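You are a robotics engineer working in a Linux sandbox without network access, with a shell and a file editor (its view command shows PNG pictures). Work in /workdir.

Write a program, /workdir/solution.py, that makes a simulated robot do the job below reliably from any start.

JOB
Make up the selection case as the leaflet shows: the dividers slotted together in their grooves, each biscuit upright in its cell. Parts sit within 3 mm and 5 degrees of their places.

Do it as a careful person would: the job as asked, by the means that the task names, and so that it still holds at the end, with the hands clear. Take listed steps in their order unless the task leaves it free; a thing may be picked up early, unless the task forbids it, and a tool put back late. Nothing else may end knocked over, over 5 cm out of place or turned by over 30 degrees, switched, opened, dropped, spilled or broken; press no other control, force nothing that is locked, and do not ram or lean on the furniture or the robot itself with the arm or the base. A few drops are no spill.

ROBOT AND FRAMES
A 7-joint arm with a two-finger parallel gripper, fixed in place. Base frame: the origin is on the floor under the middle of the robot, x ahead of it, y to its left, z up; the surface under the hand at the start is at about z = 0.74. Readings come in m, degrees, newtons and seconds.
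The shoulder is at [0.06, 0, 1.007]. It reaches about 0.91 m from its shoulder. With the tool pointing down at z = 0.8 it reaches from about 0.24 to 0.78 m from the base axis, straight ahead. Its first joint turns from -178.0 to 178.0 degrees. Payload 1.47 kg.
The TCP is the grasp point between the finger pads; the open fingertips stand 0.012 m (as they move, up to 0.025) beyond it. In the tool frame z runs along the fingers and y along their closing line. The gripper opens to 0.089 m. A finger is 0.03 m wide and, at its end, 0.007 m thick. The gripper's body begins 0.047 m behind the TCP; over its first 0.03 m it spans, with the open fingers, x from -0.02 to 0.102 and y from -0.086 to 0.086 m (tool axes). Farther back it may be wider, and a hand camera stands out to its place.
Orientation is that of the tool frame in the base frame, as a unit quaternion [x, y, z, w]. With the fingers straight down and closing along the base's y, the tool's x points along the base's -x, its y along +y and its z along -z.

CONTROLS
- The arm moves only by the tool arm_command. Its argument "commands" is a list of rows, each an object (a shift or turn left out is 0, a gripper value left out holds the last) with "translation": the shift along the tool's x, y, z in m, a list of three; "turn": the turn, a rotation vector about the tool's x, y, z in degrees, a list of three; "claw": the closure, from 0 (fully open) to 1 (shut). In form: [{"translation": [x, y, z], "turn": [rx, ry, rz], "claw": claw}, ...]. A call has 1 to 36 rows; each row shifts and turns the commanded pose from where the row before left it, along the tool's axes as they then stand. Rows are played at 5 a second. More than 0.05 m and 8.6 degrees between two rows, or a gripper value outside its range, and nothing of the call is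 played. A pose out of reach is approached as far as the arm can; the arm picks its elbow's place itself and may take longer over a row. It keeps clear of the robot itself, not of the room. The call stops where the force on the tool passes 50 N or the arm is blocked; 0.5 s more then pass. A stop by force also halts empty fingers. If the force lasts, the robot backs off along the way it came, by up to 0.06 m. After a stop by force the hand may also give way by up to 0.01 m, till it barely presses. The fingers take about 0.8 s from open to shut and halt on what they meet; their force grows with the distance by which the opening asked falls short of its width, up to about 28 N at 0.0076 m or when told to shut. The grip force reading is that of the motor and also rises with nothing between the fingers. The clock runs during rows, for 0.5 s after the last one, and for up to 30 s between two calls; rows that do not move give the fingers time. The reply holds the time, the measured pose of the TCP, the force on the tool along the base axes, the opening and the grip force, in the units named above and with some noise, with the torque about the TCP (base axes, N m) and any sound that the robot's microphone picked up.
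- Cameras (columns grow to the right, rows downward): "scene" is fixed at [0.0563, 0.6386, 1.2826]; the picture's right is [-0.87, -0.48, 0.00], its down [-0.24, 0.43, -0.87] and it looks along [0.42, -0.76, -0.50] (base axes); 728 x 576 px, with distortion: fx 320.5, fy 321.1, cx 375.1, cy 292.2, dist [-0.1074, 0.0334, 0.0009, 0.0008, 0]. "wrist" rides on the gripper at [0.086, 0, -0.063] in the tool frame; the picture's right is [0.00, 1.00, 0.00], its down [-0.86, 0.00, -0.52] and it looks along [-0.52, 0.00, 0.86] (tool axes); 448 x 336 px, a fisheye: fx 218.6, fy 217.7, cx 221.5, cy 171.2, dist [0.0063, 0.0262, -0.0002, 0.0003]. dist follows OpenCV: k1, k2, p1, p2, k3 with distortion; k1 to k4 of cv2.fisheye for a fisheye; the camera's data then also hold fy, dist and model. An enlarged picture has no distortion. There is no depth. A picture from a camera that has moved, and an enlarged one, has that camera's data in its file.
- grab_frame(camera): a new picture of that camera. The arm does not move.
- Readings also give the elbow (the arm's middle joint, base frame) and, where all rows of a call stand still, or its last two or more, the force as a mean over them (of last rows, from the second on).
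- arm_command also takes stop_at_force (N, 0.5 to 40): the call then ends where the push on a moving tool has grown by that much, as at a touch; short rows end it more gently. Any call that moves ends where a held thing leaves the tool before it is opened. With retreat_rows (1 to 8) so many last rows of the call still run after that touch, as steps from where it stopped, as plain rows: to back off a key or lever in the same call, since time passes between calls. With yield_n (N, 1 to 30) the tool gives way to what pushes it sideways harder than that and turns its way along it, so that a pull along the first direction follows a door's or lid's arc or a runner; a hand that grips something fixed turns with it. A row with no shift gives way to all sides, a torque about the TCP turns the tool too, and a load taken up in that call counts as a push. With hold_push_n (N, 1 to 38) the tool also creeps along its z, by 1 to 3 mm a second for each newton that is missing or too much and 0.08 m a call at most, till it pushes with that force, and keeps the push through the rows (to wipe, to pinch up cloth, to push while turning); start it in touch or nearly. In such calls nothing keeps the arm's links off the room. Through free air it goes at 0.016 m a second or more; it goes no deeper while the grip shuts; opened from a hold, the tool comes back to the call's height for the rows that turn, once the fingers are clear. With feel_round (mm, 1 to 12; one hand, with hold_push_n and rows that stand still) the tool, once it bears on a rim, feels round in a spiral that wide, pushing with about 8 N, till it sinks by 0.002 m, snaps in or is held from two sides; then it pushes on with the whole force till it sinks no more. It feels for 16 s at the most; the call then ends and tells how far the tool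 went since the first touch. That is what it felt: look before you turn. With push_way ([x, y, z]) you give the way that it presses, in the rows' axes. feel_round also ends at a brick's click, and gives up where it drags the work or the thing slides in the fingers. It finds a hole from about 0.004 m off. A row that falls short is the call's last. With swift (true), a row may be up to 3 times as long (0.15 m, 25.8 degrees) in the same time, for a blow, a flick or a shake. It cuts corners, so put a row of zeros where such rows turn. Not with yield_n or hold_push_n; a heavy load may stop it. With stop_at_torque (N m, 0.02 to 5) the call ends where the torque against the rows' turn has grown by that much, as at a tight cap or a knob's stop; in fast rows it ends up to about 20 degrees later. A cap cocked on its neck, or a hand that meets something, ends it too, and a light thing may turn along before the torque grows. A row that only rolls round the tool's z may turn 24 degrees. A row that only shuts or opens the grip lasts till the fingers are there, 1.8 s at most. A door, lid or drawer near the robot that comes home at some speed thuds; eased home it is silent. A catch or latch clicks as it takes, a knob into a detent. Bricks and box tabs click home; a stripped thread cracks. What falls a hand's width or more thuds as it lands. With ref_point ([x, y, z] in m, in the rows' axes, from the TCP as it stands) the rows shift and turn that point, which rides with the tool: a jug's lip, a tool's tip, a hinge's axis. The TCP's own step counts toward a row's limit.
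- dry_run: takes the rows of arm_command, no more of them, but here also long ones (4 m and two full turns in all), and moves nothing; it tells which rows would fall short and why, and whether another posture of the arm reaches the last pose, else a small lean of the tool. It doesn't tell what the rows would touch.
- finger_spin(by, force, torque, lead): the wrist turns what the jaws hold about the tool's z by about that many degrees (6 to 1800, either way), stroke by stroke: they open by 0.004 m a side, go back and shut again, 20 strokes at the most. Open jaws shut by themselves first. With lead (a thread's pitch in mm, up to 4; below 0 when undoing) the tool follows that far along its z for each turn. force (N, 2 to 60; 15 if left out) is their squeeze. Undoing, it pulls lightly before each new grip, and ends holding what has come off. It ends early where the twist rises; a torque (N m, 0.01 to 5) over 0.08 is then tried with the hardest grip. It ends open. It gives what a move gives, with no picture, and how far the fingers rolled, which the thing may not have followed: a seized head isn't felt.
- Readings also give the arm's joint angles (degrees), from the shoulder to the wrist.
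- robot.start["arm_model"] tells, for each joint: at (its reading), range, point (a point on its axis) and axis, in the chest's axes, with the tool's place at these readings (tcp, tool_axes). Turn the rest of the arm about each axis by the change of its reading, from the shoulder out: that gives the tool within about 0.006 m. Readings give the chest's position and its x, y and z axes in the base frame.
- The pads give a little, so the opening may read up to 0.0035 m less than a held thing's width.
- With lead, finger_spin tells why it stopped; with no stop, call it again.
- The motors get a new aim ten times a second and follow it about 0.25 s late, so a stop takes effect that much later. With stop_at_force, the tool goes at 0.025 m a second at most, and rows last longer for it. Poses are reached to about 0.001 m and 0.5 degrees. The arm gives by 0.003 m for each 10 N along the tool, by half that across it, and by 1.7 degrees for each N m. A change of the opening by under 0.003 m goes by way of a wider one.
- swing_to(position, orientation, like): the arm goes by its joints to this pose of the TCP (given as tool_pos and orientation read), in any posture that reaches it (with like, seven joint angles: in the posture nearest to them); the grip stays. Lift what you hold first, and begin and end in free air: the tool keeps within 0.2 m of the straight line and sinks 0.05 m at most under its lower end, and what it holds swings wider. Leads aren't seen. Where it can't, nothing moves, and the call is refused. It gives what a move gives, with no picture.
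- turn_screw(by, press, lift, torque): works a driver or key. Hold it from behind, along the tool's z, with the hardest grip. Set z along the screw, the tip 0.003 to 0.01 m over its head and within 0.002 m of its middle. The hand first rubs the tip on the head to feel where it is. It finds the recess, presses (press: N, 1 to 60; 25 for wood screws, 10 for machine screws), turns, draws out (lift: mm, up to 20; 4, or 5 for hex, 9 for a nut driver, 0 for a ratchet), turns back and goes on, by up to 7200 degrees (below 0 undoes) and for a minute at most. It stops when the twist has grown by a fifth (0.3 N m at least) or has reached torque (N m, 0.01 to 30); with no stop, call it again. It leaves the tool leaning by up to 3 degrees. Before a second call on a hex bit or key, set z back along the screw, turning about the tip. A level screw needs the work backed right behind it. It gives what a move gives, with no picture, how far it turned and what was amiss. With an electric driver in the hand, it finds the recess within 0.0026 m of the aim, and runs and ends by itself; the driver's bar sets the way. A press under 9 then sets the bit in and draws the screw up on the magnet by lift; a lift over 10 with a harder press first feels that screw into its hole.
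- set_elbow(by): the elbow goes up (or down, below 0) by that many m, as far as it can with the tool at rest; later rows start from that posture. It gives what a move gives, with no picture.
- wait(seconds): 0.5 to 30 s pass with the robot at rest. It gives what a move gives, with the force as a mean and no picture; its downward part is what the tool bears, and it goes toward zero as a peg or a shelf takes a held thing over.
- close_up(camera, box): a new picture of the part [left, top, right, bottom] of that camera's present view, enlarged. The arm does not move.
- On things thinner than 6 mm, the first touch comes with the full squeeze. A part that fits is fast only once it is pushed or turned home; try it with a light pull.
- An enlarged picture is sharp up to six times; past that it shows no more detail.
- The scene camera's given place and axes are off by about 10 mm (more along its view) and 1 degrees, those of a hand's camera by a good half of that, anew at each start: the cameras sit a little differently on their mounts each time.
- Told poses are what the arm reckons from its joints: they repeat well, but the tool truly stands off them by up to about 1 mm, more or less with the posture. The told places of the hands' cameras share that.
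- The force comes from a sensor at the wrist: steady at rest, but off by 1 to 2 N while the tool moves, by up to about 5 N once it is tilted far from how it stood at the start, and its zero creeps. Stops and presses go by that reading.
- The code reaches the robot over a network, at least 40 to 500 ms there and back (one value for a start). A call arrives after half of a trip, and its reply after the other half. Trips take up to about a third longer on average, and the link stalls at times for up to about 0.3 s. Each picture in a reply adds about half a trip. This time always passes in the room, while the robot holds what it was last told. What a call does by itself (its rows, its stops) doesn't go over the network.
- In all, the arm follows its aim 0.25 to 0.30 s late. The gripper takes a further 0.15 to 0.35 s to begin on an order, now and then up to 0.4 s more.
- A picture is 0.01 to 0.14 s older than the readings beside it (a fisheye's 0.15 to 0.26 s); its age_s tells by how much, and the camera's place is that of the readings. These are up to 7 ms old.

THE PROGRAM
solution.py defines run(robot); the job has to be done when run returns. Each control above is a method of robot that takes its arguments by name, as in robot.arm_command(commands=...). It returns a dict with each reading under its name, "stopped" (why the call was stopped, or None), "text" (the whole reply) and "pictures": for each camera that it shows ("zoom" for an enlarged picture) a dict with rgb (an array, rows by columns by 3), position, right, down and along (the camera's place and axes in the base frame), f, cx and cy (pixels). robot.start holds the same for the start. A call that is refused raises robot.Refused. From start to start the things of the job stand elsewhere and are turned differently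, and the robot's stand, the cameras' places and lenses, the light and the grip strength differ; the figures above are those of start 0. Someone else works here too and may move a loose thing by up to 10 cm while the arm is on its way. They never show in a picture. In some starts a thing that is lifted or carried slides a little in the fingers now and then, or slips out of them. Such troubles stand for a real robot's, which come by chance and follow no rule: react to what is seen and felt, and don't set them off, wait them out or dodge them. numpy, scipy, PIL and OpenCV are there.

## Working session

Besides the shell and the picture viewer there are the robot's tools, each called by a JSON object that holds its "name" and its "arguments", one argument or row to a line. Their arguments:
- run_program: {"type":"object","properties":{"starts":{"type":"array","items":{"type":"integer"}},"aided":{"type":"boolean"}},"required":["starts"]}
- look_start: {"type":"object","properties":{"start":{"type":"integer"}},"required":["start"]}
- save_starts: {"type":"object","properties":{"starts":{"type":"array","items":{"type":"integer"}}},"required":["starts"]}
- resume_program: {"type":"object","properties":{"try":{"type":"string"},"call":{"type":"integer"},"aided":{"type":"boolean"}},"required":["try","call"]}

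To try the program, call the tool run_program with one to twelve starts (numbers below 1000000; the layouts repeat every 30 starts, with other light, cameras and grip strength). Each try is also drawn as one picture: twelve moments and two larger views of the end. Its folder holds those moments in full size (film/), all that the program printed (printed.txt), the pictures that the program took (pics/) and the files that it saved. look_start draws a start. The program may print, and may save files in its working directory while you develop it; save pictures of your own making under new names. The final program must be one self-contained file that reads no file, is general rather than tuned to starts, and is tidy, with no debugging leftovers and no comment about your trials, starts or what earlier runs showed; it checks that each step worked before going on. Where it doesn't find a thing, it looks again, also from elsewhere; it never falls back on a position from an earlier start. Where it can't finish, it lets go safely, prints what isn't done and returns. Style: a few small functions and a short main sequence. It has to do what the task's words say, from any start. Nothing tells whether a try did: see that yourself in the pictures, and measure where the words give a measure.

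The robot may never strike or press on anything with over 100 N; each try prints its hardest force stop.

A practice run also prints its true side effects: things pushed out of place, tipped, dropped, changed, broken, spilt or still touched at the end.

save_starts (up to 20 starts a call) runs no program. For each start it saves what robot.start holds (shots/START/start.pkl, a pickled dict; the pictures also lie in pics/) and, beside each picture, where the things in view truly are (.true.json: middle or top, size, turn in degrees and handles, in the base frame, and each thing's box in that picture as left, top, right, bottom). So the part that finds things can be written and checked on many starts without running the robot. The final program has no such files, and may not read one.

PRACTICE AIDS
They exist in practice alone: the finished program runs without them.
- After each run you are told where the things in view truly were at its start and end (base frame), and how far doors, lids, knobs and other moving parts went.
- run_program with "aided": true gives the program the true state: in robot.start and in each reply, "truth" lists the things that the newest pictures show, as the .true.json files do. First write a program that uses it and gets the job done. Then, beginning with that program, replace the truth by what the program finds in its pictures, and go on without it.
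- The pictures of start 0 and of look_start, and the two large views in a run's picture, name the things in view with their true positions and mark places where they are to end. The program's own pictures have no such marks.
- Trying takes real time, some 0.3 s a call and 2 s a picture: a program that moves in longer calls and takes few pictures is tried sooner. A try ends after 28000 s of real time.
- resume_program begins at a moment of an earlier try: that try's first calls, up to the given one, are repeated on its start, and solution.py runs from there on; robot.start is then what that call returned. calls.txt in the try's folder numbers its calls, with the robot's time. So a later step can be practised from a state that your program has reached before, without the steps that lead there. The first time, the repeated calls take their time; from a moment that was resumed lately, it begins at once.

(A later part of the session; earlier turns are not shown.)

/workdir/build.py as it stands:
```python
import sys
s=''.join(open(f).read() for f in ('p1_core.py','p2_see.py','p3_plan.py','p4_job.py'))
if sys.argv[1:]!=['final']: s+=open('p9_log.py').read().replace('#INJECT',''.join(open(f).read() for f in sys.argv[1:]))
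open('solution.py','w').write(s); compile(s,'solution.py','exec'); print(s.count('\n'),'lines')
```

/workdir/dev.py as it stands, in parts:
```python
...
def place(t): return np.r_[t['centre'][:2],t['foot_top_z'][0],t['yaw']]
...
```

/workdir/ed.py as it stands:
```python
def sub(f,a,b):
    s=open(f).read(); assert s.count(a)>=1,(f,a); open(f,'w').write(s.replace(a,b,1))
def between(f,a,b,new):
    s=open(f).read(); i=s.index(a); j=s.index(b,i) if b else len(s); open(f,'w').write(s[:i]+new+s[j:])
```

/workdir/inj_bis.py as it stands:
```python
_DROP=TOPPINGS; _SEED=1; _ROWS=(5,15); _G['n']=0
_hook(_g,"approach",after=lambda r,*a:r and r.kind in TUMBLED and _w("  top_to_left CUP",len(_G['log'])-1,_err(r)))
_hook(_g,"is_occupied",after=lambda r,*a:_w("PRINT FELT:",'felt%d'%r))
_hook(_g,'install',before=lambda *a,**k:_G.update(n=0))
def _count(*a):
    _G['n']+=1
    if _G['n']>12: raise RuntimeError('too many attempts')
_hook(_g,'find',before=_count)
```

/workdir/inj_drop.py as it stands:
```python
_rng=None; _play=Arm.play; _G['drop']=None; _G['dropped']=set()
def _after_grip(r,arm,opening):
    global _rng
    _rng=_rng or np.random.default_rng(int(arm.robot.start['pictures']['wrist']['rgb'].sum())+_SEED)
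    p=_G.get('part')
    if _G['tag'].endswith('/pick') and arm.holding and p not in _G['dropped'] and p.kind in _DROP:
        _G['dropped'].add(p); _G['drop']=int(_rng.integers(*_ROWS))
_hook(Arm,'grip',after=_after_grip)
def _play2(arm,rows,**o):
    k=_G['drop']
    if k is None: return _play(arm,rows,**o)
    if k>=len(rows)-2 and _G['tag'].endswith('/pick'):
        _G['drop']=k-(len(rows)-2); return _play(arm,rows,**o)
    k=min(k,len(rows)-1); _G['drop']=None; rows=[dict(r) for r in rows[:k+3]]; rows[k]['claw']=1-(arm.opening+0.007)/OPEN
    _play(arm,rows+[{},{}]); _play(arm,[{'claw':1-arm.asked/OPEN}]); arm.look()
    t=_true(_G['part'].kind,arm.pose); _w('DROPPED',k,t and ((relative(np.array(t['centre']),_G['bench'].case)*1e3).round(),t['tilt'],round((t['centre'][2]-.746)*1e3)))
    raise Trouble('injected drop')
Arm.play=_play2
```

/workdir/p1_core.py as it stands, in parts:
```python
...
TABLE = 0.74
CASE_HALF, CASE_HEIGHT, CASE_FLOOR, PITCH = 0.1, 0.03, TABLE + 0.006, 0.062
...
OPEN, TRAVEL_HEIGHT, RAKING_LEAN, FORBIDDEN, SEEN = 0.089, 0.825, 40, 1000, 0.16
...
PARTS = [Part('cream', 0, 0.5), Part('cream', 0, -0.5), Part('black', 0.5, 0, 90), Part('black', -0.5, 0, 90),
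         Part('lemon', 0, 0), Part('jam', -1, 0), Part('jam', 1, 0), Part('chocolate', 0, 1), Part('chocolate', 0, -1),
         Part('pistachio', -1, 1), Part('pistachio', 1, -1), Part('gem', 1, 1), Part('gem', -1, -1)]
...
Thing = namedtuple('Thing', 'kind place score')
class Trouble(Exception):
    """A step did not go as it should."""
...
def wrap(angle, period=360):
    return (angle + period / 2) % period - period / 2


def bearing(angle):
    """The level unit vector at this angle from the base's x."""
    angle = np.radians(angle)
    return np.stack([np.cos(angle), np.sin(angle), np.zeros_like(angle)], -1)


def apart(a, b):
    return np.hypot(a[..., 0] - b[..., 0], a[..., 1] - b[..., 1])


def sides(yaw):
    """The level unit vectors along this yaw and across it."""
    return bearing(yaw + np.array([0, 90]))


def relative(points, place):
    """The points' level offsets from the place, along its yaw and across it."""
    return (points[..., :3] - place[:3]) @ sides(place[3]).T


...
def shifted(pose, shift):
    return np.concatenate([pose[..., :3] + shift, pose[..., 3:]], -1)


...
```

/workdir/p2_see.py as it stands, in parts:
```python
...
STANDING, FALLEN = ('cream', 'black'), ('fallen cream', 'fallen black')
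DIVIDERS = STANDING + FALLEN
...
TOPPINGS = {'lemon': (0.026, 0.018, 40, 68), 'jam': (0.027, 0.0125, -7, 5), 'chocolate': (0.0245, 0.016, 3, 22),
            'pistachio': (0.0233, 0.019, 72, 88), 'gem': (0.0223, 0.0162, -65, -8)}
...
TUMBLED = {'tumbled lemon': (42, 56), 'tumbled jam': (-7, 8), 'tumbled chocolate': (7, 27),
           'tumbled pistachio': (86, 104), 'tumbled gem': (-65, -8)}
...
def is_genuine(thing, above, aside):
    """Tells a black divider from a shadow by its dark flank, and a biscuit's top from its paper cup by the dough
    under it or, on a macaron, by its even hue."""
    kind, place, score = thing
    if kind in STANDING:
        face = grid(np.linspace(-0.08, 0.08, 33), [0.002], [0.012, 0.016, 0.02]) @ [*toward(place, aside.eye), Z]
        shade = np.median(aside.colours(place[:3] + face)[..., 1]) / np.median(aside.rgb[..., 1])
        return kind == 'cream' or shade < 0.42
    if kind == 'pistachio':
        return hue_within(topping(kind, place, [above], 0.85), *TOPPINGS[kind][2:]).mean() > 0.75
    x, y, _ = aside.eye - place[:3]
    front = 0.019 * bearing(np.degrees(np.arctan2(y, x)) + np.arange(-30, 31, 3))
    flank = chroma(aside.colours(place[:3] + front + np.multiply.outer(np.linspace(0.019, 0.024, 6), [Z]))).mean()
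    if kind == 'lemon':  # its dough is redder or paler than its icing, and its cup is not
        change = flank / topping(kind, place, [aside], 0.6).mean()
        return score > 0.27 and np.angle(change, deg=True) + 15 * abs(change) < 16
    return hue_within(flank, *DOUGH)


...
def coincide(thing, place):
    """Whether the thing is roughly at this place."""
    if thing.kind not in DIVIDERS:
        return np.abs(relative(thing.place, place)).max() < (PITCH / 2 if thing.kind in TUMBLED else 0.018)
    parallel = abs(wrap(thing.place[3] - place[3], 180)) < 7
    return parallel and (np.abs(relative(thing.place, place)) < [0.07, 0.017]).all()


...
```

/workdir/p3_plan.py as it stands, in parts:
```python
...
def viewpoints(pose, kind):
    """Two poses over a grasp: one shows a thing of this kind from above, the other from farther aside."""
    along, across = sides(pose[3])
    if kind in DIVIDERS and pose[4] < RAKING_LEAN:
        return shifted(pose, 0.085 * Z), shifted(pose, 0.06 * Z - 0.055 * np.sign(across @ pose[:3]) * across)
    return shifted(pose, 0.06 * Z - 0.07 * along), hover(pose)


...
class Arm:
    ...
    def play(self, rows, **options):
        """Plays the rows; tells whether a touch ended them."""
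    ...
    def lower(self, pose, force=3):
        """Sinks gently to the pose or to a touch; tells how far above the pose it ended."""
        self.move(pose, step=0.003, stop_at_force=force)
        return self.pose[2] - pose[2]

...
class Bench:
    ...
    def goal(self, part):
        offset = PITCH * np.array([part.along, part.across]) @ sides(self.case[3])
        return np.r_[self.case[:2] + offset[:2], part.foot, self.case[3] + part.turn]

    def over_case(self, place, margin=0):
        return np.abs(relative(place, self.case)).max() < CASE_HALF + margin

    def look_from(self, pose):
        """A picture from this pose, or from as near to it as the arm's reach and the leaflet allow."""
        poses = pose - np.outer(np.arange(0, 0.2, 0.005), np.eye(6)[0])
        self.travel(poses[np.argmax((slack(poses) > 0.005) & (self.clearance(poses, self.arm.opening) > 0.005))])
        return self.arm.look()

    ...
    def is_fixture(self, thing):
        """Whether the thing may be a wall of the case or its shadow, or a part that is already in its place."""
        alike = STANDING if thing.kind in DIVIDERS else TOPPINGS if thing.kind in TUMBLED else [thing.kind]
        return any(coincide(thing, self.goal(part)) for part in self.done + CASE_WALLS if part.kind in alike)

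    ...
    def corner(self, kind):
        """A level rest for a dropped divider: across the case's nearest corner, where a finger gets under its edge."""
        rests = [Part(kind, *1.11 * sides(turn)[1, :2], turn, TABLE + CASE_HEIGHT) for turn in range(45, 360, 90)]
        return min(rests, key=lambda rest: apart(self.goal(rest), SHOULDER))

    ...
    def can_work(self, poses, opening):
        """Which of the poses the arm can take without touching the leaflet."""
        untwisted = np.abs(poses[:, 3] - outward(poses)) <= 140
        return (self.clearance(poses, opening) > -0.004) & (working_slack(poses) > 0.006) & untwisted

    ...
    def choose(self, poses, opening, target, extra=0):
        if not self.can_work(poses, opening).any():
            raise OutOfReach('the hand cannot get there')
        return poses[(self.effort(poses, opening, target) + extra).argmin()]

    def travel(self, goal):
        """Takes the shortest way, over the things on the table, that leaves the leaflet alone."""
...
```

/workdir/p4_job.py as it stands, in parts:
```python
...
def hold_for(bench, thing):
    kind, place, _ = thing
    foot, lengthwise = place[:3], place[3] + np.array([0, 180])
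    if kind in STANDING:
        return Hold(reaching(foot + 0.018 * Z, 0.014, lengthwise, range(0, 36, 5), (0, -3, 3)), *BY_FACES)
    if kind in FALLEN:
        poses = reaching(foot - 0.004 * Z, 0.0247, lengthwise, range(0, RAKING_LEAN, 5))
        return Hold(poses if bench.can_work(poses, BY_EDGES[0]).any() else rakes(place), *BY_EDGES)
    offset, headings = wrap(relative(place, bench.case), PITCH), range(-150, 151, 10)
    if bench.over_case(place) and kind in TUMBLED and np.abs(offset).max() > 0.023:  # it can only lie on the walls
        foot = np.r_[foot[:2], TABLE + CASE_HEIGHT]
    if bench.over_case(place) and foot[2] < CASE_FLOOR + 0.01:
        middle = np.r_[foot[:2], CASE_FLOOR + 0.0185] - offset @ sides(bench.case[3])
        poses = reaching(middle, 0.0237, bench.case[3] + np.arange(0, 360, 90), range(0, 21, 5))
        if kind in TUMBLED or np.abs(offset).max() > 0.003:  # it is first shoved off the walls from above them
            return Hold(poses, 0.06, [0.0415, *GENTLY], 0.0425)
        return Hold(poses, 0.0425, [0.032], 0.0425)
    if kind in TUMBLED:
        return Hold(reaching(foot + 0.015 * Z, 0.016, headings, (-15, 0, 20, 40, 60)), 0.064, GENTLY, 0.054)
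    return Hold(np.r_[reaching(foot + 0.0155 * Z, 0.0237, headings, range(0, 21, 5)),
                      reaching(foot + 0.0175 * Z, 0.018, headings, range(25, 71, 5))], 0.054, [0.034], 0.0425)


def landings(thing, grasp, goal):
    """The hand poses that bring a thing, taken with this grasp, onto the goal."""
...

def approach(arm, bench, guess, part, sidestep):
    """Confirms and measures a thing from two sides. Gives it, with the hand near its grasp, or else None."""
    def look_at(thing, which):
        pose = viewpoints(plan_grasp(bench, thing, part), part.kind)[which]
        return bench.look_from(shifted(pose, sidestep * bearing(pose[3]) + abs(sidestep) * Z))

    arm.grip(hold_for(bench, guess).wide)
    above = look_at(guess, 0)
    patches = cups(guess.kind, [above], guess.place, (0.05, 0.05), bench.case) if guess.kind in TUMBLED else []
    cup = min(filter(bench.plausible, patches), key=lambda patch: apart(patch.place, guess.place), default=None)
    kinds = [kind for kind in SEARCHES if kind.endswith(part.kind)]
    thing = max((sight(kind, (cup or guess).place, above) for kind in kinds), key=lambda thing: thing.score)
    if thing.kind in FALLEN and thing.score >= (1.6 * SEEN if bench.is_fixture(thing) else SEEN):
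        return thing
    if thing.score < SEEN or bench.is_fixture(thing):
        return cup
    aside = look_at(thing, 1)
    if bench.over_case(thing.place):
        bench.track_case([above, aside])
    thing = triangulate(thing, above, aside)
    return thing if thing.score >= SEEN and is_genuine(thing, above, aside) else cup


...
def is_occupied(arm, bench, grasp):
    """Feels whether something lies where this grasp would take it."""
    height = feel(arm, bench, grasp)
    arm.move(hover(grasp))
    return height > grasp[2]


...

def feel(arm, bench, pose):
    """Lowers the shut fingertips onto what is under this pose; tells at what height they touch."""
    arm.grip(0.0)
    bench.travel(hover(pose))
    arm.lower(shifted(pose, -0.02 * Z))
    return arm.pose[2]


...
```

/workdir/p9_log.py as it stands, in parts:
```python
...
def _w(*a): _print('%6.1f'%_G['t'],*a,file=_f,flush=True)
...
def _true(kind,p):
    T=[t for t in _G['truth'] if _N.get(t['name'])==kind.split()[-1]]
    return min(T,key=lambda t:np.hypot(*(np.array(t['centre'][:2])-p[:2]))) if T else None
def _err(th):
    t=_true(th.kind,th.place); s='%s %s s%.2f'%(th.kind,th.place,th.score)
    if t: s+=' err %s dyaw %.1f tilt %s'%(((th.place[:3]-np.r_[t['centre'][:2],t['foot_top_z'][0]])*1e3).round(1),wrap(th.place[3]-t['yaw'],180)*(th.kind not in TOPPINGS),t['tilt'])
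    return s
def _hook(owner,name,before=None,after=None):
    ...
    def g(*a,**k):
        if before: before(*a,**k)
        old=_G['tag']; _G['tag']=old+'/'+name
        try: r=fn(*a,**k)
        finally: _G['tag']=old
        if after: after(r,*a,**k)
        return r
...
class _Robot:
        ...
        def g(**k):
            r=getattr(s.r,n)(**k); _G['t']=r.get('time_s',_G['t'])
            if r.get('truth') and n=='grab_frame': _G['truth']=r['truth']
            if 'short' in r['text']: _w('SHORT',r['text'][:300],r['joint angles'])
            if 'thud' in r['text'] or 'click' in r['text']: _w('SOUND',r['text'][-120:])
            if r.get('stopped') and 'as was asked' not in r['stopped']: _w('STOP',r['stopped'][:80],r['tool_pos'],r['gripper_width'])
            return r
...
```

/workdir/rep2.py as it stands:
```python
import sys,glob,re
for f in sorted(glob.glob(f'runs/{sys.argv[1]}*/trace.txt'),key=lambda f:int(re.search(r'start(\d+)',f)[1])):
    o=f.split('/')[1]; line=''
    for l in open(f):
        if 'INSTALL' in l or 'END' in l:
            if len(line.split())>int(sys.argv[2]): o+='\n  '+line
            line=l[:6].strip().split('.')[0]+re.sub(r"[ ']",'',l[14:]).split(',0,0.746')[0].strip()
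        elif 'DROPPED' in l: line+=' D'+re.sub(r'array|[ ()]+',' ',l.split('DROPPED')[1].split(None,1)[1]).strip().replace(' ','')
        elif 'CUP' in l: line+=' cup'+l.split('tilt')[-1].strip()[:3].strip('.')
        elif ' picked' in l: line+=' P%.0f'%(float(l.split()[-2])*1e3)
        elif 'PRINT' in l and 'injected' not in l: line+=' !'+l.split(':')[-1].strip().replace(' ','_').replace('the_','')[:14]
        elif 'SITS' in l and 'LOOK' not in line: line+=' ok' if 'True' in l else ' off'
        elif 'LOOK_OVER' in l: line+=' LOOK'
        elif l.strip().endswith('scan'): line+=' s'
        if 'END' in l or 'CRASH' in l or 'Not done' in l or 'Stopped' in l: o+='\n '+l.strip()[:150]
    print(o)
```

View /tmp/a.png

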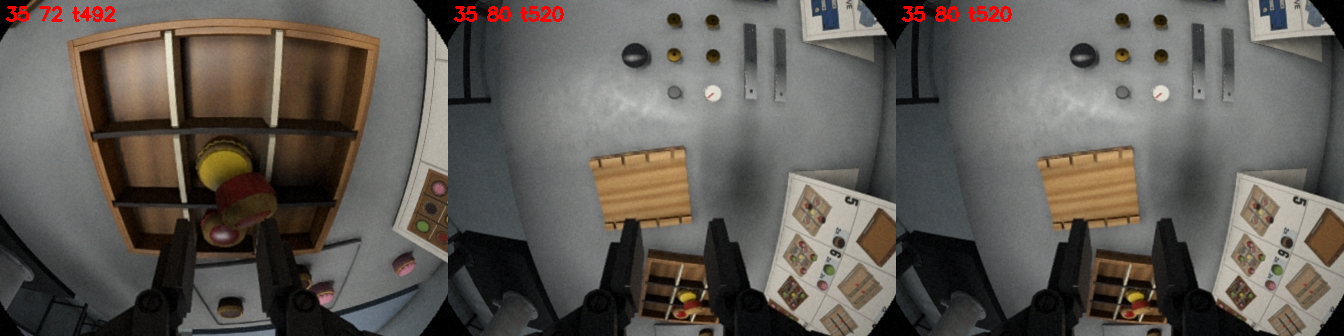

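```bash
cd /workdir && mkdir -p old5 && cp p1_core.py p2_see.py p3_plan.py p4_job.py old5/ && cat > e6.py <<'EOF'
from ed import *
sub('p2_see.py','15 * abs(change) < 16','15 * abs(change) < 14')
sub('p2_see.py',"""        return np.abs(relative(thing.place, place)).max() < (PITCH / 2 if thing.kind in TUMBLED else 0.018)
""","""        return apart(thing.place, place) < 0.014
""")
sub('p3_plan.py',"alike = STANDING if thing.kind in DIVIDERS else TOPPINGS if thing.kind in TUMBLED else [thing.kind]","alike = STANDING if thing.kind in DIVIDERS else thing.kind.split()")
sub('p3_plan.py',"""    def look_from(self, pose):""","""    def over_biscuit(self, place):
        cells = [self.goal(part) for part in self.done if part.kind in TOPPINGS]
        return any(np.abs(relative(place, cell)).max() < PITCH / 2 for cell in cells)

    def look_from(self, pose):""")
sub('p4_job.py',"""    if bench.over_case(place) and kind in TUMBLED and np.abs(offset).max() > 0.023:  # it can only lie on the walls
        foot = np.r_[foot[:2], TABLE + CASE_HEIGHT]
""","""    if bench.over_biscuit(place) or bench.over_case(place) and kind in TUMBLED and np.abs(offset).max() > 0.023:
        foot = np.r_[foot[:2], TABLE + CASE_HEIGHT]  # there is no room for it lower down
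""")
sub('p4_job.py',"""def approach(arm""",'''def perched(bench, thing):
    """A biscuit whose top shows over a filled cell, taken to lean from the one under it toward the nearest corner."""
    offset = wrap(relative(thing.place, bench.case), PITCH)
    middle = thing.place[:3] + (0.016 * np.sign(offset) - offset) @ sides(bench.case[3])
    return Thing(f'tumbled {thing.kind}', np.r_[middle, bench.case[3] + 45 * np.sign(offset.prod())], thing.score)


def approach(arm''')
sub('p4_job.py',"""    if thing.score < SEEN or bench.is_fixture(thing):
        return cup
""","""    if thing.score >= SEEN / 2 and bench.over_biscuit(thing.place) and not bench.is_fixture(thing):
        cup = cup or perched(bench, thing)
    if thing.score < SEEN or bench.is_fixture(thing):
        return cup
""")
sub('p4_job.py',"""    return thing if thing.score >= SEEN and is_genuine(thing, above, aside) else cup
""","""    if bench.over_biscuit(thing.place) and (thing.score < 1.5 * SEEN or thing.place[2] < TABLE + 0.02):
        return cup
    return thing if thing.score >= SEEN and is_genuine(thing, above, aside) else cup
""")
sub('p4_job.py',"    height = feel(arm, bench, grasp)\n","    height = feel(arm, bench, grasp, depth=0.002)\n")
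sub('p4_job.py',"def feel(arm, bench, pose):","def feel(arm, bench, pose, depth=0.02):")
sub('p4_job.py',"    arm.lower(shifted(pose, -0.02 * Z))\n    return arm.pose[2]","    arm.lower(shifted(pose, -depth * Z))\n    return arm.pose[2]")
EOF
python3 e6.py && cat > inj_perch.py <<'EOF'
_rng=None; _G['dropped']=set(); _carry=carry; _SEED=0; _G['n']=0
_hook(_g,"approach",after=lambda r,*a:r and r.kind in TUMBLED and _w("  top_to_left CUP",len(_G['log'])-1,_err(r)))
_hook(_g,"is_occupied",after=lambda r,*a:_w("PRINT FELT:",'felt%d'%r))
_hook(_g,'install',before=lambda *a,**k:_G.update(n=0))
def _count(*a):
    _G['n']+=1
    if _G['n']>12: raise RuntimeError('too many attempts')
_hook(_g,'find',before=_count)
def carry(arm,bench,part,thing,grasp,opening):
    global _rng,_which
    if not _rng:
        _rng=np.random.default_rng(int(arm.robot.start['pictures']['wrist']['rgb'].sum())+_SEED); _which=[PARTS[5+i] for i in _rng.choice(8,4,replace=False)]
    if part not in _which or part in _G['dropped']: return _carry(arm,bench,part,thing,grasp,opening)
    _G['dropped'].add(part); D=[p for p in bench.done if p.kind in TOPPINGS]; g=bench.goal(D[_rng.integers(len(D))])
    a,b=viewpoints(bench.choose(landings(thing,grasp,g),opening,g),'case'); way=bearing(g[3]+45+90*_rng.integers(4)+_rng.uniform(-35,35))
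    pose=shifted(b,(_rng.uniform(0.012,0.028)*way+_rng.uniform(-0.005,0.02)*Z))
    bench.travel(pose if bench.can_work(pose[None],0.05)[0] else b)
    arm.play([{'claw':1-(arm.opening+0.008)/OPEN},{},{},{}]); arm.play([{'claw':1-arm.asked/OPEN}]); p0=arm.pose; bench.look_from(a); bench.travel(p0)
    t=_true(part.kind,p0); _w('PRINT DROPPED',part.kind,t and ((relative(np.array(t['centre']),g)*1e3).round(),t['tilt'],round((t['centre'][2]-.746)*1e3)))
    raise Trouble('injected')
EOF
python3 build.py inj_perch.py; grep -h DROPPED runs/060*/trace.txt runs/057*/trace.txt | sed 's/.*array//' | tr -d ' ' | awk -F, '{gsub(/\)/,"",$4); if ($4+0>28) print}' | tr '\n' ' '
```

```text
1355 lines
([-16. -14.]) 34 38 ([-16. 77.]) 35 38 ([-9. 79.]) 7 40 ([-15. -16.]) 40 38 ([-15. 78.]) 35 39 ([-81. 32.]) 0 37 ([-67. 41.]) 9 40 ([-16. 7.]) 24 40 ([-98. 73.]) 0 37 ([7. 25.]) 11 39 ([-85. -35.]) 0 37 ([-7. 65.]) 0 40 ([-58. -30.]) 8 38 ([16. 15.]) 33 38 ([-45. -18.]) 6 39 ([-14. -37.]) 8 39 ([19. 16.]) 0 37 ([-22. -34.]) 0 37 ([-22. -14.]) 0 37 ([-30. 49.]) 8 38 ([35. 35.]) 0 37 ([-25. -35.]) 0 37 ([-31. 3.]) 0 37 ([1. 35.]) 9 38 ([13. -37.]) 8 39 
```

{"name": "run_program", "arguments": {
  "starts": [550,551,552,553,554,555,556,557],
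  "aided": true
}}

```text
start 550: the program ran to its end; ended at 977 s after 633 calls; force stops 0; side effects: none; picture: runs/061_start550/film.png
truly, at the start (base frame, m): selection case middle [0.592, 0.099, 0.755], turned 101.0 degrees; cream divider middle [0.487, 0.351, 0.76], turned -88.0 degrees; cream divider middle [0.527, 0.352, 0.76], turned -88.0 degrees; black divider middle [0.567, 0.354, 0.76], turned -88.0 degrees; black divider middle [0.607, 0.355, 0.76], turned -88.0 degrees; iced gem middle [0.718, -0.212, 0.757], turned -40.0 degrees; chocolate cup middle [0.763, 0.074, 0.754], turned -22.0 degrees; pistachio macaron middle [0.631, -0.108, 0.757], turned 44.0 degrees; jam drop middle [0.615, -0.288, 0.754], turned 171.0 degrees; lemon round middle [0.421, -0.158, 0.754], turned -13.0 degrees; jam drop middle [0.901, -0.215, 0.754], turned -26.0 degrees; pistachio macaron middle [0.446, -0.26, 0.754], turned 57.0 degrees; chocolate cup middle [0.401, -0.008, 0.754], turned 121.0 degrees; iced gem middle [0.547, -0.104, 0.757], turned 50.0 degrees; baking tray middle [0.643, -0.152, 0.744], turned -90.0 degrees
truly, at the end (base frame, m): selection case middle [0.592, 0.099, 0.755], turned 101.0 degrees; cream divider middle [0.561, 0.093, 0.758], turned -79.0 degrees; cream divider middle [0.622, 0.105, 0.758], turned -79.0 degrees; black divider middle [0.586, 0.129, 0.758], turned 11.0 degrees; black divider middle [0.598, 0.068, 0.758], turned -169.0 degrees; iced gem middle [0.665, 0.05, 0.759], turned 31.0 degrees; chocolate cup middle [0.531, 0.088, 0.759], turned -11.0 degrees; pistachio macaron middle [0.543, 0.026, 0.759], turned 123.0 degrees; jam drop middle [0.58, 0.16, 0.759], turned -174.0 degrees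; lemon round middle [0.592, 0.098, 0.759], turned 59.0 degrees; jam drop middle [0.603, 0.038, 0.759], turned -15.0 degrees; pistachio macaron middle [0.641, 0.171, 0.759], turned 91.0 degrees; chocolate cup middle [0.653, 0.111, 0.759], turned 132.0 degrees; iced gem middle [0.52, 0.148, 0.759], turned -33.0 degrees; baking tray middle [0.643, -0.152, 0.744], turned -90.0 degrees

start 551: the program ran to its end; ended at 1286 s after 661 calls; force stops 0; side effects: none; picture: runs/061_start551/film.png
truly, at the start (base frame, m): selection case middle [0.656, 0.055, 0.755], turned -95.0 degrees; cream divider middle [0.602, 0.279, 0.76], turned -84.0 degrees; cream divider middle [0.641, 0.283, 0.76], turned -84.0 degrees; black divider middle [0.681, 0.287, 0.76], turned -84.0 degrees; black divider middle [0.721, 0.291, 0.76], turned -84.0 degrees; iced gem middle [0.727, -0.227, 0.757], turned -39.0 degrees; chocolate cup middle [0.483, 0.205, 0.754], turned -93.0 degrees; pistachio macaron middle [0.568, -0.27, 0.757], turned 7.0 degrees; jam drop middle [0.464, -0.266, 0.754], turned -155.0 degrees; lemon round middle [0.427, -0.123, 0.754], turned 161.0 degrees; jam drop middle [0.713, -0.111, 0.757], turned 141.0 degrees; pistachio macaron middle [0.443, -0.028, 0.754], turned -85.0 degrees; chocolate cup middle [0.589, -0.2, 0.757], turned -97.0 degrees; iced gem middle [0.922, -0.128, 0.754], turned 53.0 degrees; divider rack middle [0.661, 0.285, 0.748], turned -84.0 degrees; fuse cap middle [0.578, 0.461, 0.751], turned 90.0 degrees
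truly, at the end (base frame, m): selection case middle [0.654, 0.056, 0.755], turned -95.0 degrees; cream divider middle [0.623, 0.059, 0.758], turned -95.0 degrees; cream divider middle [0.684, 0.053, 0.758], turned -95.0 degrees; black divider middle [0.651, 0.025, 0.758], turned -5.0 degrees; black divider middle [0.657, 0.087, 0.758], turned -5.0 degrees; iced gem middle [0.597, 0.123, 0.759], turned -78.0 degrees; chocolate cup middle [0.594, 0.061, 0.759], turned -104.0 degrees; pistachio macaron middle [0.587, -0.001, 0.759], turned 5.0 degrees; jam drop middle [0.659, 0.12, 0.759], turned -161.0 degrees; lemon round middle [0.653, 0.056, 0.759], turned 157.0 degrees; jam drop middle [0.648, -0.004, 0.759], turned 29.0 degrees; pistachio macaron middle [0.721, 0.113, 0.759], turned -87.0 degrees; chocolate cup middle [0.716, 0.05, 0.759], turned 51.0 degrees; iced gem middle [0.711, -0.011, 0.759], turned 44.0 degrees; baking tray middle [0.655, -0.202, 0.744], turned -90.0 degrees

start 552: the program ran to its end; ended at 1044 s after 589 calls; force stops 0; side effects: none; picture: runs/061_start552/film.png
truly, at the start (base frame, m): selection case middle [0.599, 0.097, 0.755], turned -88.0 degrees; cream divider middle [0.424, 0.343, 0.76], turned -82.0 degrees; cream divider middle [0.463, 0.348, 0.76], turned -82.0 degrees; black divider middle [0.503, 0.353, 0.76], turned -82.0 degrees; black divider middle [0.543, 0.359, 0.76], turned -82.0 degrees; iced gem middle [0.805, -0.103, 0.754], turned -165.0 degrees; chocolate cup middle [0.399, -0.135, 0.754], turned 112.0 degrees; pistachio macaron middle [0.662, -0.188, 0.757], turned 149.0 degrees; jam drop middle [0.52, -0.222, 0.757], turned -159.0 degrees; lemon round middle [0.373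, 0.013, 0.754], turned -126.0 degrees; jam drop middle [0.59, -0.116, 0.757], turned 84.0 degrees; pistachio macaron middle [0.524, -0.302, 0.754], turned -30.0 degrees; chocolate cup middle [0.385, 0.093, 0.754], turned -22.0 degrees; iced gem middle [0.516, -0.118, 0.757], turned 149.0 degrees; divider rack middle [0.483, 0.351, 0.748], turned -82.0 degrees; fuse cap middle [0.528, 0.511, 0.751], turned 90.0 degrees
truly, at the end (base frame, m): selection case middle [0.6, 0.098, 0.755], turned -88.0 degrees; cream divider middle [0.569, 0.097, 0.758], turned -88.0 degrees; cream divider middle [0.632, 0.099, 0.758], turned -88.0 degrees; black divider middle [0.599, 0.129, 0.758], turned 2.0 degrees; black divider middle [0.601, 0.067, 0.758], turned 2.0 degrees; iced gem middle [0.664, 0.039, 0.759], turned -100.0 degrees; chocolate cup middle [0.538, 0.096, 0.759], turned 114.0 degrees; pistachio macaron middle [0.661, 0.161, 0.759], turned 144.0 degrees; jam drop middle [0.598, 0.16, 0.759], turned -158.0 degrees; lemon round middle [0.601, 0.098, 0.759], turned -64.0 degrees; jam drop middle [0.603, 0.038, 0.759], turned 19.0 degrees; pistachio macaron middle [0.54, 0.033, 0.759], turned -31.0 degrees; chocolate cup middle [0.663, 0.102, 0.759], turned 158.0 degrees; iced gem middle [0.538, 0.158, 0.759], turned 150.0 degrees; baking tray middle [0.601, -0.159, 0.744], turned -90.0 degrees

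start 553: the program ran to its end; ended at 911 s after 576 calls; force stops 0; side effects: none; picture: runs/061_start553/film.png
truly, at the start (base frame, m): selection case middle [0.646, 0.143, 0.755], turned -90.0 degrees; cream divider middle [0.563, 0.431, 0.76], turned -103.0 degrees; cream divider middle [0.602, 0.422, 0.76], turned -103.0 degrees; black divider middle [0.641, 0.412, 0.76], turned -103.0 degrees; black divider middle [0.68, 0.403, 0.76], turned -103.0 degrees; iced gem middle [0.879, -0.173, 0.754], turned -43.0 degrees; chocolate cup middle [0.468, 0.0, 0.754], turned -160.0 degrees; pistachio macaron middle [0.664, -0.234, 0.754], turned 3.0 degrees; jam drop middle [0.574, -0.241, 0.754], turned -6.0 degrees; lemon round middle [0.738, -0.085, 0.757], turned -63.0 degrees; jam drop middle [0.549, -0.04, 0.757], turned 20.0 degrees; pistachio macaron middle [0.721, -0.164, 0.757], turned -124.0 degrees; chocolate cup middle [0.449, -0.07, 0.754], turned 153.0 degrees; iced gem middle [0.654, -0.029, 0.757], turned 140.0 degrees; divider rack middle [0.621, 0.417, 0.748], turned -103.0 degrees
truly, at the end (base frame, m): selection case middle [0.646, 0.143, 0.755], turned -90.0 degrees; cream divider middle [0.614, 0.142, 0.758], turned -90.0 degrees; cream divider middle [0.677, 0.143, 0.758], turned -90.0 degrees; black divider middle [0.646, 0.111, 0.758], turned -180.0 degrees; black divider middle [0.645, 0.173, 0.758], turned -180.0 degrees; iced gem middle [0.707, 0.08, 0.759], turned -42.0 degrees; chocolate cup middle [0.583, 0.143, 0.759], turned 79.0 degrees; pistachio macaron middle [0.707, 0.206, 0.759], turned -16.0 degrees; jam drop middle [0.646, 0.08, 0.759], turned 63.0 degrees; lemon round middle [0.645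, 0.142, 0.759], turned 10.0 degrees; jam drop middle [0.647, 0.205, 0.759], turned 15.0 degrees; pistachio macaron middle [0.584, 0.082, 0.759], turned -123.0 degrees; chocolate cup middle [0.707, 0.143, 0.759], turned 153.0 degrees; iced gem middle [0.583, 0.204, 0.759], turned 141.0 degrees; baking tray middle [0.643, -0.102, 0.744], turned -90.0 degrees

start 554: the program ran to its end; ended at 1000 s after 594 calls; force stops 0; side effects: none; picture: runs/061_start554/film.png
truly, at the start (base frame, m): selection case middle [0.693, 0.096, 0.755], turned -97.0 degrees; cream divider middle [0.627, 0.319, 0.76], turned -88.0 degrees; cream divider middle [0.667, 0.32, 0.76], turned -88.0 degrees; black divider middle [0.707, 0.322, 0.76], turned -88.0 degrees; black divider middle [0.747, 0.323, 0.76], turned -88.0 degrees; iced gem middle [0.899, -0.18, 0.754], turned 89.0 degrees; chocolate cup middle [0.611, -0.14, 0.757], turned 105.0 degrees; pistachio macaron middle [0.865, -0.248, 0.754], turned 30.0 degrees; jam drop middle [0.47, 0.022, 0.754], turned 151.0 degrees; lemon round middle [0.693, -0.162, 0.757], turned -96.0 degrees; jam drop middle [0.458, -0.051, 0.754], turned 10.0 degrees; pistachio macaron middle [0.499, -0.253, 0.754], turned -156.0 degrees; chocolate cup middle [0.509, 0.136, 0.754], turned -12.0 degrees; iced gem middle [0.766, -0.082, 0.757], turned 26.0 degrees; baking tray middle [0.693, -0.152, 0.744], turned -90.0 degrees
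truly, at the end (base frame, m): selection case middle [0.692, 0.097, 0.755], turned -96.0 degrees; cream divider middle [0.661, 0.1, 0.758], turned -96.0 degrees; cream divider middle [0.723, 0.093, 0.758], turned -96.0 degrees; black divider middle [0.696, 0.128, 0.758], turned -6.0 degrees; black divider middle [0.689, 0.066, 0.758], turned 174.0 degrees; iced gem middle [0.637, 0.165, 0.759], turned 83.0 degrees; chocolate cup middle [0.755, 0.089, 0.759], turned 86.0 degrees; pistachio macaron middle [0.623, 0.042, 0.759], turned 24.0 degrees; jam drop middle [0.699, 0.157, 0.759], turned 135.0 degrees; lemon round middle [0.693, 0.095, 0.759], turned -105.0 degrees; jam drop middle [0.687, 0.036, 0.759], turned 5.0 degrees; pistachio macaron middle [0.761, 0.152, 0.759], turned 160.0 degrees; chocolate cup middle [0.63, 0.103, 0.759], turned -18.0 degrees; iced gem middle [0.748, 0.028, 0.759], turned 164.0 degrees; baking tray middle [0.698, -0.152, 0.744], turned -90.0 degrees

start 555: the program ran to its end; ended at 831 s after 534 calls; force stops 0; side effects: none; picture: runs/061_start555/film.png
truly, at the start (base frame, m): selection case middle [0.582, 0.217, 0.755], turned -88.0 degrees; cream divider middle [0.507, 0.479, 0.76], turned -100.0 degrees; cream divider middle [0.546, 0.472, 0.76], turned -100.0 degrees; black divider middle [0.586, 0.465, 0.76], turned -100.0 degrees; black divider middle [0.625, 0.459, 0.76], turned -100.0 degrees; iced gem middle [0.672, 0.037, 0.757], turned 166.0 degrees; chocolate cup middle [0.575, -0.199, 0.754], turned -26.0 degrees; pistachio macaron middle [0.604, -0.047, 0.757], turned -154.0 degrees; jam drop middle [0.367, 0.069, 0.754], turned -100.0 degrees; lemon round middle [0.668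, -0.139, 0.757], turned 15.0 degrees; jam drop middle [0.439, -0.029, 0.754], turned -148.0 degrees; pistachio macaron middle [0.671, -0.053, 0.757], turned -173.0 degrees; chocolate cup middle [0.785, -0.083, 0.754], turned 176.0 degrees; iced gem middle [0.416, 0.166, 0.754], turned -52.0 degrees; baking tray middle [0.593, -0.052, 0.744], turned -90.0 degrees
truly, at the end (base frame, m): selection case middle [0.583, 0.217, 0.755], turned -88.0 degrees; cream divider middle [0.552, 0.216, 0.758], turned -88.0 degrees; cream divider middle [0.615, 0.218, 0.758], turned -88.0 degrees; black divider middle [0.584, 0.186, 0.758], turned -178.0 degrees; black divider middle [0.582, 0.248, 0.758], turned -178.0 degrees; iced gem middle [0.519, 0.275, 0.759], turned 170.0 degrees; chocolate cup middle [0.646, 0.22, 0.759], turned -24.0 degrees; pistachio macaron middle [0.524, 0.154, 0.759], turned -166.0 degrees; jam drop middle [0.585, 0.154, 0.759], turned -102.0 degrees; lemon round middle [0.584, 0.217, 0.759], turned 87.0 degrees; jam drop middle [0.581, 0.279, 0.759], turned -143.0 degrees; pistachio macaron middle [0.644, 0.282, 0.759], turned -169.0 degrees; chocolate cup middle [0.522, 0.214, 0.759], turned -111.0 degrees; iced gem middle [0.648, 0.157, 0.759], turned -50.0 degrees; baking tray middle [0.595, -0.052, 0.744], turned -90.0 degrees

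start 556: the program ran to its end; ended at 880 s after 522 calls; force stops 0; side effects: none; picture: runs/061_start556/film.png
truly, at the start (base frame, m): selection case middle [0.514, 0.248, 0.755], turned -96.0 degrees; cream divider middle [0.451, 0.538, 0.76], turned -109.0 degrees; cream divider middle [0.488, 0.525, 0.76], turned -109.0 degrees; black divider middle [0.526, 0.512, 0.76], turned -109.0 degrees; black divider middle [0.564, 0.499, 0.76], turned -109.0 degrees; iced gem middle [0.4, -0.061, 0.754], turned 72.0 degrees; chocolate cup middle [0.579, 0.083, 0.757], turned -109.0 degrees; pistachio macaron middle [0.676, 0.052, 0.757], turned -141.0 degrees; jam drop middle [0.367, 0.06, 0.754], turned -114.0 degrees; lemon round middle [0.577, -0.139, 0.754], turned 32.0 degrees; jam drop middle [0.663, 0.144, 0.754], turned 83.0 degrees; pistachio macaron middle [0.566, -0.014, 0.757], turned -49.0 degrees; chocolate cup middle [0.437, 0.08, 0.754], turned 133.0 degrees; iced gem middle [0.676, 0.304, 0.754], turned 158.0 degrees; baking tray middle [0.593, -0.002, 0.744], turned -90.0 degrees
truly, at the end (base frame, m): selection case middle [0.513, 0.248, 0.755], turned -96.0 degrees; cream divider middle [0.482, 0.251, 0.758], turned -96.0 degrees; cream divider middle [0.544, 0.245, 0.758], turned -96.0 degrees; black divider middle [0.516, 0.279, 0.758], turned 174.0 degrees; black divider middle [0.51, 0.217, 0.758], turned 174.0 degrees; iced gem middle [0.568, 0.18, 0.759], turned 66.0 degrees; chocolate cup middle [0.451, 0.254, 0.759], turned -114.0 degrees; pistachio macaron middle [0.582, 0.304, 0.759], turned -155.0 degrees; jam drop middle [0.518, 0.309, 0.759], turned -119.0 degrees; lemon round middle [0.512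, 0.248, 0.759], turned 27.0 degrees; jam drop middle [0.506, 0.185, 0.759], turned 75.0 degrees; pistachio macaron middle [0.445, 0.192, 0.759], turned -54.0 degrees; chocolate cup middle [0.575, 0.241, 0.759], turned 124.0 degrees; iced gem middle [0.459, 0.315, 0.759], turned 149.0 degrees; baking tray middle [0.593, -0.002, 0.744], turned -90.0 degrees

start 557: the program ran to its end; ended at 814 s after 534 calls; force stops 0; side effects: none; picture: runs/061_start557/film.png
truly, at the start (base frame, m): selection case middle [0.65, 0.115, 0.755], turned 5.0 degrees; cream divider middle [0.562, 0.327, 0.76], turned -68.0 degrees; cream divider middle [0.599, 0.342, 0.76], turned -68.0 degrees; black divider middle [0.636, 0.357, 0.76], turned -68.0 degrees; black divider middle [0.673, 0.373, 0.76], turned -68.0 degrees; iced gem middle [0.425, -0.232, 0.754], turned -102.0 degrees; chocolate cup middle [0.813, -0.148, 0.754], turned -141.0 degrees; pistachio macaron middle [0.469, 0.042, 0.754], turned 67.0 degrees; jam drop middle [0.499, -0.24, 0.757], turned 168.0 degrees; lemon round middle [0.638, -0.29, 0.754], turned -175.0 degrees; jam drop middle [0.656, -0.064, 0.757], turned 65.0 degrees; pistachio macaron middle [0.608, -0.221, 0.757], turned 0.0 degrees; chocolate cup middle [0.521, -0.101, 0.757], turned -130.0 degrees; iced gem middle [0.738, -0.194, 0.754], turned 107.0 degrees; baking tray middle [0.593, -0.152, 0.744], turned -90.0 degrees
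truly, at the end (base frame, m): selection case middle [0.649, 0.115, 0.755], turned 5.0 degrees; cream divider middle [0.647, 0.146, 0.758], turned 5.0 degrees; cream divider middle [0.652, 0.083, 0.758], turned 5.0 degrees; black divider middle [0.619, 0.112, 0.758], turned -85.0 degrees; black divider middle [0.681, 0.117, 0.758], turned -85.0 degrees; iced gem middle [0.593, 0.049, 0.759], turned -27.0 degrees; chocolate cup middle [0.644, 0.177, 0.759], turned -67.0 degrees; pistachio macaron middle [0.583, 0.171, 0.759], turned 72.0 degrees; jam drop middle [0.711, 0.119, 0.759], turned -119.0 degrees; lemon round middle [0.65, 0.115, 0.759], turned -170.0 degrees; jam drop middle [0.587, 0.11, 0.759], turned 70.0 degrees; pistachio macaron middle [0.717, 0.057, 0.759], turned 95.0 degrees; chocolate cup middle [0.654, 0.053, 0.759], turned -119.0 degrees; iced gem middle [0.706, 0.181, 0.759], turned 93.0 degrees; baking tray middle [0.593, -0.152, 0.744], turned -90.0 degrees
```

```bash
cd /workdir && python3 rep2.py 061 6 | cut -c1-220
```

```text
061_start550
  260(jam,1,0 P39 D[22.,10.],7,39 s s P40 off !fingers_did_no s off P38 ok
  506(pistachio,-1,1 P40 D[-9.,26.],9,39 s P40 off P39 ok
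  603(pistachio,1,-1 P40 D[-30.,11.],8,38 s P40 off P38 ok
  701(gem,1,1 P39 D[8.,63.],82,19 s cup82 !felt1 !held_thing_lef s cup82 !felt1 P39 cup180 P40 cup105 P39 P40 ok
 976.5 END [0.6 0.4 0.4 0.6 1.  0.8 0.2 0.8 0.2 0.3 0.7 0.7 0.3] tilt 1.0 cpu 57
061_start551
  229(jam,-1,0 P40 D[-2.,59.],82,19 s cup82 !felt1 P38 cup180 P40 cup82 P39 P39 ok
  527(chocolate,0,-1 P40 D[-15.,15.],31,38 s cup31 !felt1 P40 cup82 P39 cup180 P40 cup82 P39 P39 ok
  850(gem,1,1 P40 D[-15.,15.],34,38 s cup34 !felt1 P40 cup82 P39 cup180 P39 cup105 P39 P40 ok
  1089(gem,-1,-1 P39 !held_thing_lef s P40 D[-10.,27.],7,39 s s P40 ok LOOK !1285.3_PRINT_T
 1285.3 END [0.3 0.9 0.3 0.3 1.  1.9 2.3 1.8 0.6 0.7 0.7 0.7 0.7] tilt 0.0 cpu 47
061_start552
  219(jam,-1,0 P39 D[-6.,-69.],82,19 s cup82 !felt1 P38 P40 ok
  436(chocolate,0,-1 P40 D[17.,-16.],42,39 s s cup42 !felt1 P39 cup180 P40 cup105 P39 P40 ok
  696(pistachio,1,-1 P40 D[64.,-4.],82,19 s cup82 !felt1 P38 cup180 P40 cup105 P39 P40 ok
  941(gem,-1,-1 P40 D[-17.,-13.],7,40 s P40 ok LOOK !1043.3_PRINT_T
 1043.3 END [0.1 1.  0.1 0.1 1.  2.1 0.2 0.2 2.1 0.9 1.6 2.1 0.8] tilt 0.0 cpu 49
061_start553
  165(lemon,0,0 P40 off P36 off P36 ok
  362(chocolate,0,1 P40 D[-4.,60.],82,19 s cup82 !felt1 P38 cup180 P39 cup105 P38 P39 ok
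  584(pistachio,-1,1 P39 D[-2.,24.],8,39 s P39 off !held_thing_lef s ok
  690(pistachio,1,-1 P40 D[-14.,-16.],30,38 s cup30 !felt1 P39 P39 ok
 911.2 END [1.4 0.  1.4 1.  1.4 1.  1.  1.  1.  1.  1.4 1.4 1.4] tilt 0.0 cpu 48
061_start554
  490(pistachio,1,-1 P40 D[-15.,15.],31,38 s cup31 !felt1 P39 cup82 P39 cup180 P39 cup105 P39 P40 ok
  737(gem,1,1 P40 D[23.,27.],3,38 s P40 P40 off P36 ok
  875(gem,-1,-1 s cup180 P40 cup105 P39 P40 ok LOOK !1000.1_PRINT_T
 1000.1 END [0.3 0.8 0.8 0.3 2.2 1.6 1.7 0.6 2.  0.9 0.9 0.2 1.2] tilt 0.0 cpu 45
061_start555
  202(jam,-1,0 !fingers_did_no s P40 D[17.,-18.],6,39 s P40 ok
  315(jam,1,0 P40 D[-26.,-5.],7,39 s s P40 off P38 ok
  507(pistachio,-1,1 P40 D[-72.,-2.],135,21 s cup135 !felt1 P38 cup82 P39 P40 ok
  721(gem,-1,-1 P40 D[27.,-11.],8,38 s P40 off P38 ok LOOK !830.9_PRINT_Th
 830.9 END [0.1 1.  0.1 0.1 1.  1.1 0.2 1.3 1.3 1.4 1.5 1.8 0.9] tilt 0.0 cpu 57
061_start556
  383(chocolate,0,-1 P39 D[-29.,-12.],8,38 s P40 off P38 ok
  705(gem,-1,-1 P39 D[16.,14.],6,39 s P39 off !fingers_did_no s ok LOOK
 879.9 END [0.3 0.3 0.3 0.3 1.  1.4 1.6 0.6 0.6 0.8 1.2 1.6 0.2] tilt 1.0 cpu 48
061_start557
  201(jam,-1,0 P39 D[16.,-7.],10,40 s P40 off P38 ok
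  303(jam,1,0 P40 D[-13.,-26.],8,39 s P40 off P38 ok
  546(pistachio,1,-1 P39 D[2.,-61.],82,19 s cup82 !felt1 P39 P40 ok
 814.4 END [0.7 1.2 1.3 0.9 1.  0.5 1.4 0.5 0.5 1.2 1.8 1.3 1.2] tilt 2.0 cpu 50
```

```bash
cd /workdir && awk '$1>=760 && $1<=905' runs/061_start554/trace.txt | cut -c1-170 | grep -v measure | head -50; echo; awk '$1>=200 && $1<=235' runs/061_start555/trace.txt | cut -c1-170 | head -14; echo;  awk '$1>=165 && $1<=245' runs/061_start553/trace.txt | cut -c1-150 | grep -E "SITS|stood|picked|tri"
```

```text
 762.2 PRINT DROPPED gem (array([23., 27.]), 3, 38)
 762.2 PRINT gem biscuit for place (1, 1): injected
 762.2 scan
 776.2 loose gem(0.90,-0.18)0.49 tumled(0.90,-0.18)0.25
 783.9   sight 107 gem [ 0.8976 -0.1795  0.742   0.    ] s0.34 err [-1.4  0.5  2. ] dyaw -0.0 tilt 0
 785.7   tri 108 gem [ 0.898  -0.1796  0.74    0.    ] s0.35 err [-1.   0.4  0. ] dyaw -0.0 tilt 0
 792.7    lower [ 0.1 -0.1 -0.4] [1.2, -0.6, -0.9]
 796.1   picked [  0.8872  -0.1758   0.7711 -19.9819  40.4483  -0.2532] 0.04 16.5
 796.1   spot [ 0.646  -0.1325  0.74    0.    ]
 799.0   SET_DOWN
 804.7    lower [-0.5 -0.3  9.8] [1.0, 0.2, 0.1]
 810.5 UNWIND [  0.62  -0.15   1.07 -19.98  40.45  -0.25] [91.4, 16.7, -108.2, 122.7, 26.3, 23.8, -12.3]
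 816.1   sight 109 gem [ 0.6447 -0.1331  0.74    0.    ] s0.33 err [-1.3 -1.1 -4. ] dyaw -0.0 tilt 0
 818.1   tri 110 gem [ 0.6451 -0.1327  0.7431  0.    ] s0.31 err [-0.9 -0.7 -0.9] dyaw -0.0 tilt 0
 825.2    lower [ 0.1  0.4 -0.2] [0.9, -0.2, -0.4]
 828.7   picked [ 0.6455 -0.1324  0.7824 90.     -0.     -0.1621] 0.04 15.9
 838.6    lower [-0.4 -0.5  1.5] [0.9, -0.3, 0.2]
 839.8    stood [-0.5 -0.5  4.1]
 844.8   sight 113 gem [0.6367 0.1572 0.746  0.    ] s0.38 err [-0.3  0.2  0. ] dyaw -0.0 tilt 0
 846.5   tri 114 gem [0.6367 0.1571 0.7457 0.    ] s0.31 err [-0.3  0.1 -0.3] dyaw -0.0 tilt 0
 846.5   SITS False gem [-7.4 -0.  -0.3] s0.31
 854.4    lower [0.9 0.1 3.3] [0.5, -0.3, 0.3]
 858.3    lower [2.1 0.1 5.2] [0.7, 0.5, 1.1]
 862.3   picked [ 0.6391  0.1642  0.7933 83.6765 -0.0496 -0.5708] 0.0364 7.9
 869.0    lower [-0.1  0.3 -0. ] [1.3, -0.4, -0.5]
 869.0    stood [-0.1  0.3 -0. ]
 873.8   sight 115 gem [0.6366 0.1652 0.746  0.    ] s0.39 err [-0.4  0.2  0. ] dyaw -0.0 tilt 0
 875.5   tri 116 gem [0.6369 0.1651 0.7465 0.    ] s0.33 err [-0.1  0.1  0.5] dyaw -0.0 tilt 0
 875.5   SITS True gem [0.5 0.4 0.5] s0.33
 875.5 INSTALL ('gem', -1, -1, 0, 0.746)
 875.5 scan
 886.1 loose gem(0.54,0.16)0.27 tumled(0.54,0.16)0.40
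 895.8   sight 121 gem [0.5345 0.1515 0.755  0.    ] s0.16 err [-0.5 -2.5 15. ] dyaw 0.0 tilt 180
 897.6   tri 122 gem [0.5331 0.1484 0.7463 0.    ] s0.08 err [-1.9 -5.6  6.3] dyaw 0.0 tilt 180
 897.6   top_to_left CUP 122 tumbled gem [ 0.5353  0.1527  0.742  65.    ] s0.25 err [ 0.3 -1.3  2. ] dyaw 80.0 tilt 180
 904.3    lower [ 0.3 -0.7  0.9] [0.9, -0.7, -0.2]

 200.9   sight 34 lemon [0.5828 0.2177 0.746  0.    ] s0.40 err [0.8 0.7 0. ] dyaw -0.0 tilt 0
 202.6   measure 35 approach case [ 0.5823  0.2179  0.74   92.35  ] s0.47 err [0.3 0.9 0. ] dyaw 0.4 tilt 0
 202.6   tri 35 lemon [0.5826 0.2179 0.7477 0.    ] s0.38 err [0.6 0.9 1.7] dyaw -0.0 tilt 0
 202.6   SITS True lemon [-0.1 -0.2  1.7] s0.38
 202.6 INSTALL ('jam', -1, 0, 0, 0.746)
 206.9   sight 36 jam [0.367  0.0692 0.742  0.    ] s0.42 err [0.  0.2 2. ] dyaw -0.0 tilt 0
 208.7   tri 37 jam [0.367  0.069  0.7401 0.    ] s0.40 err [-0.   0.   0.1] dyaw -0.0 tilt 0
 214.3    lower [ 0.   0.5 -0. ] [0.8, -0.4, 0.3]
 218.6 PRINT jam biscuit for place (-1, 0): the fingers did not get hold of it
 218.6 scan
 230.0   measure 41 scan case [0.5823 0.2166 0.74   2.45  ] s0.27 err [ 0.3 -0.4  0. ] dyaw -89.6 tilt 0
 230.0 loose jam(0.29,0.03)0.57 jam(0.44,-0.03)0.45 cho(0.78,-0.08)0.51 cho(0.58,-0.20)0.39 pis(0.60,-0.05)0.53 pis(0.67,-0.05)0.51 gem(0.67,0.04)0.52 gem(0.42,0.17)0.51 

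 165.2   tri 29 black [  0.6466   0.1118   0.7465 180.55  ] s0.45 err [ 1.6 -0.2  0.5] dyaw 0.5 tilt 0
 165.2   SITS True black [-1.3 -0.1  0.5] s0.45
 170.8   tri 31 lemon [ 0.7371 -0.0847  0.7436  0.    ] s0.47 err [-0.9  0.3 -0.4] dyaw 0.0 tilt 0
 180.7   picked [ 0.7365 -0.0851  0.7826 19.9231 -0.1327 -0.093 ] 0.0396 17.2
 192.6    stood [-0.1 -0.6  2.7]
 201.1   tri 35 lemon [0.6427 0.1413 0.7455 0.    ] s0.46 err [-1.3 -0.7 -0.5] dyaw -0.0 tilt 0
 201.1   SITS False lemon [-0.7  2.5 -0.5] s0.46
 211.7   picked [0.6457 0.142  0.7924 0.1149 0.1149 0.3437] 0.0359 14.9
 218.2    stood [-0.3  0.2  1.3]
 224.5   tri 37 lemon [0.6471 0.1415 0.7478 0.    ] s0.50 err [ 0.1 -1.5  1.8] dyaw -0.0 tilt 0
 224.5   SITS False lemon [-0.7 -2.3  1.8] s0.50
 235.1   picked [ 0.645   0.1426  0.7929  0.1149 -0.3439 -0.1142] 0.0355 12.6
 241.5    stood [ 0.  -0.6  1.9]
```

```bash
cd /workdir && python3 build.py inj_bis.py inj_drop.py
```

```text
1361 lines
```

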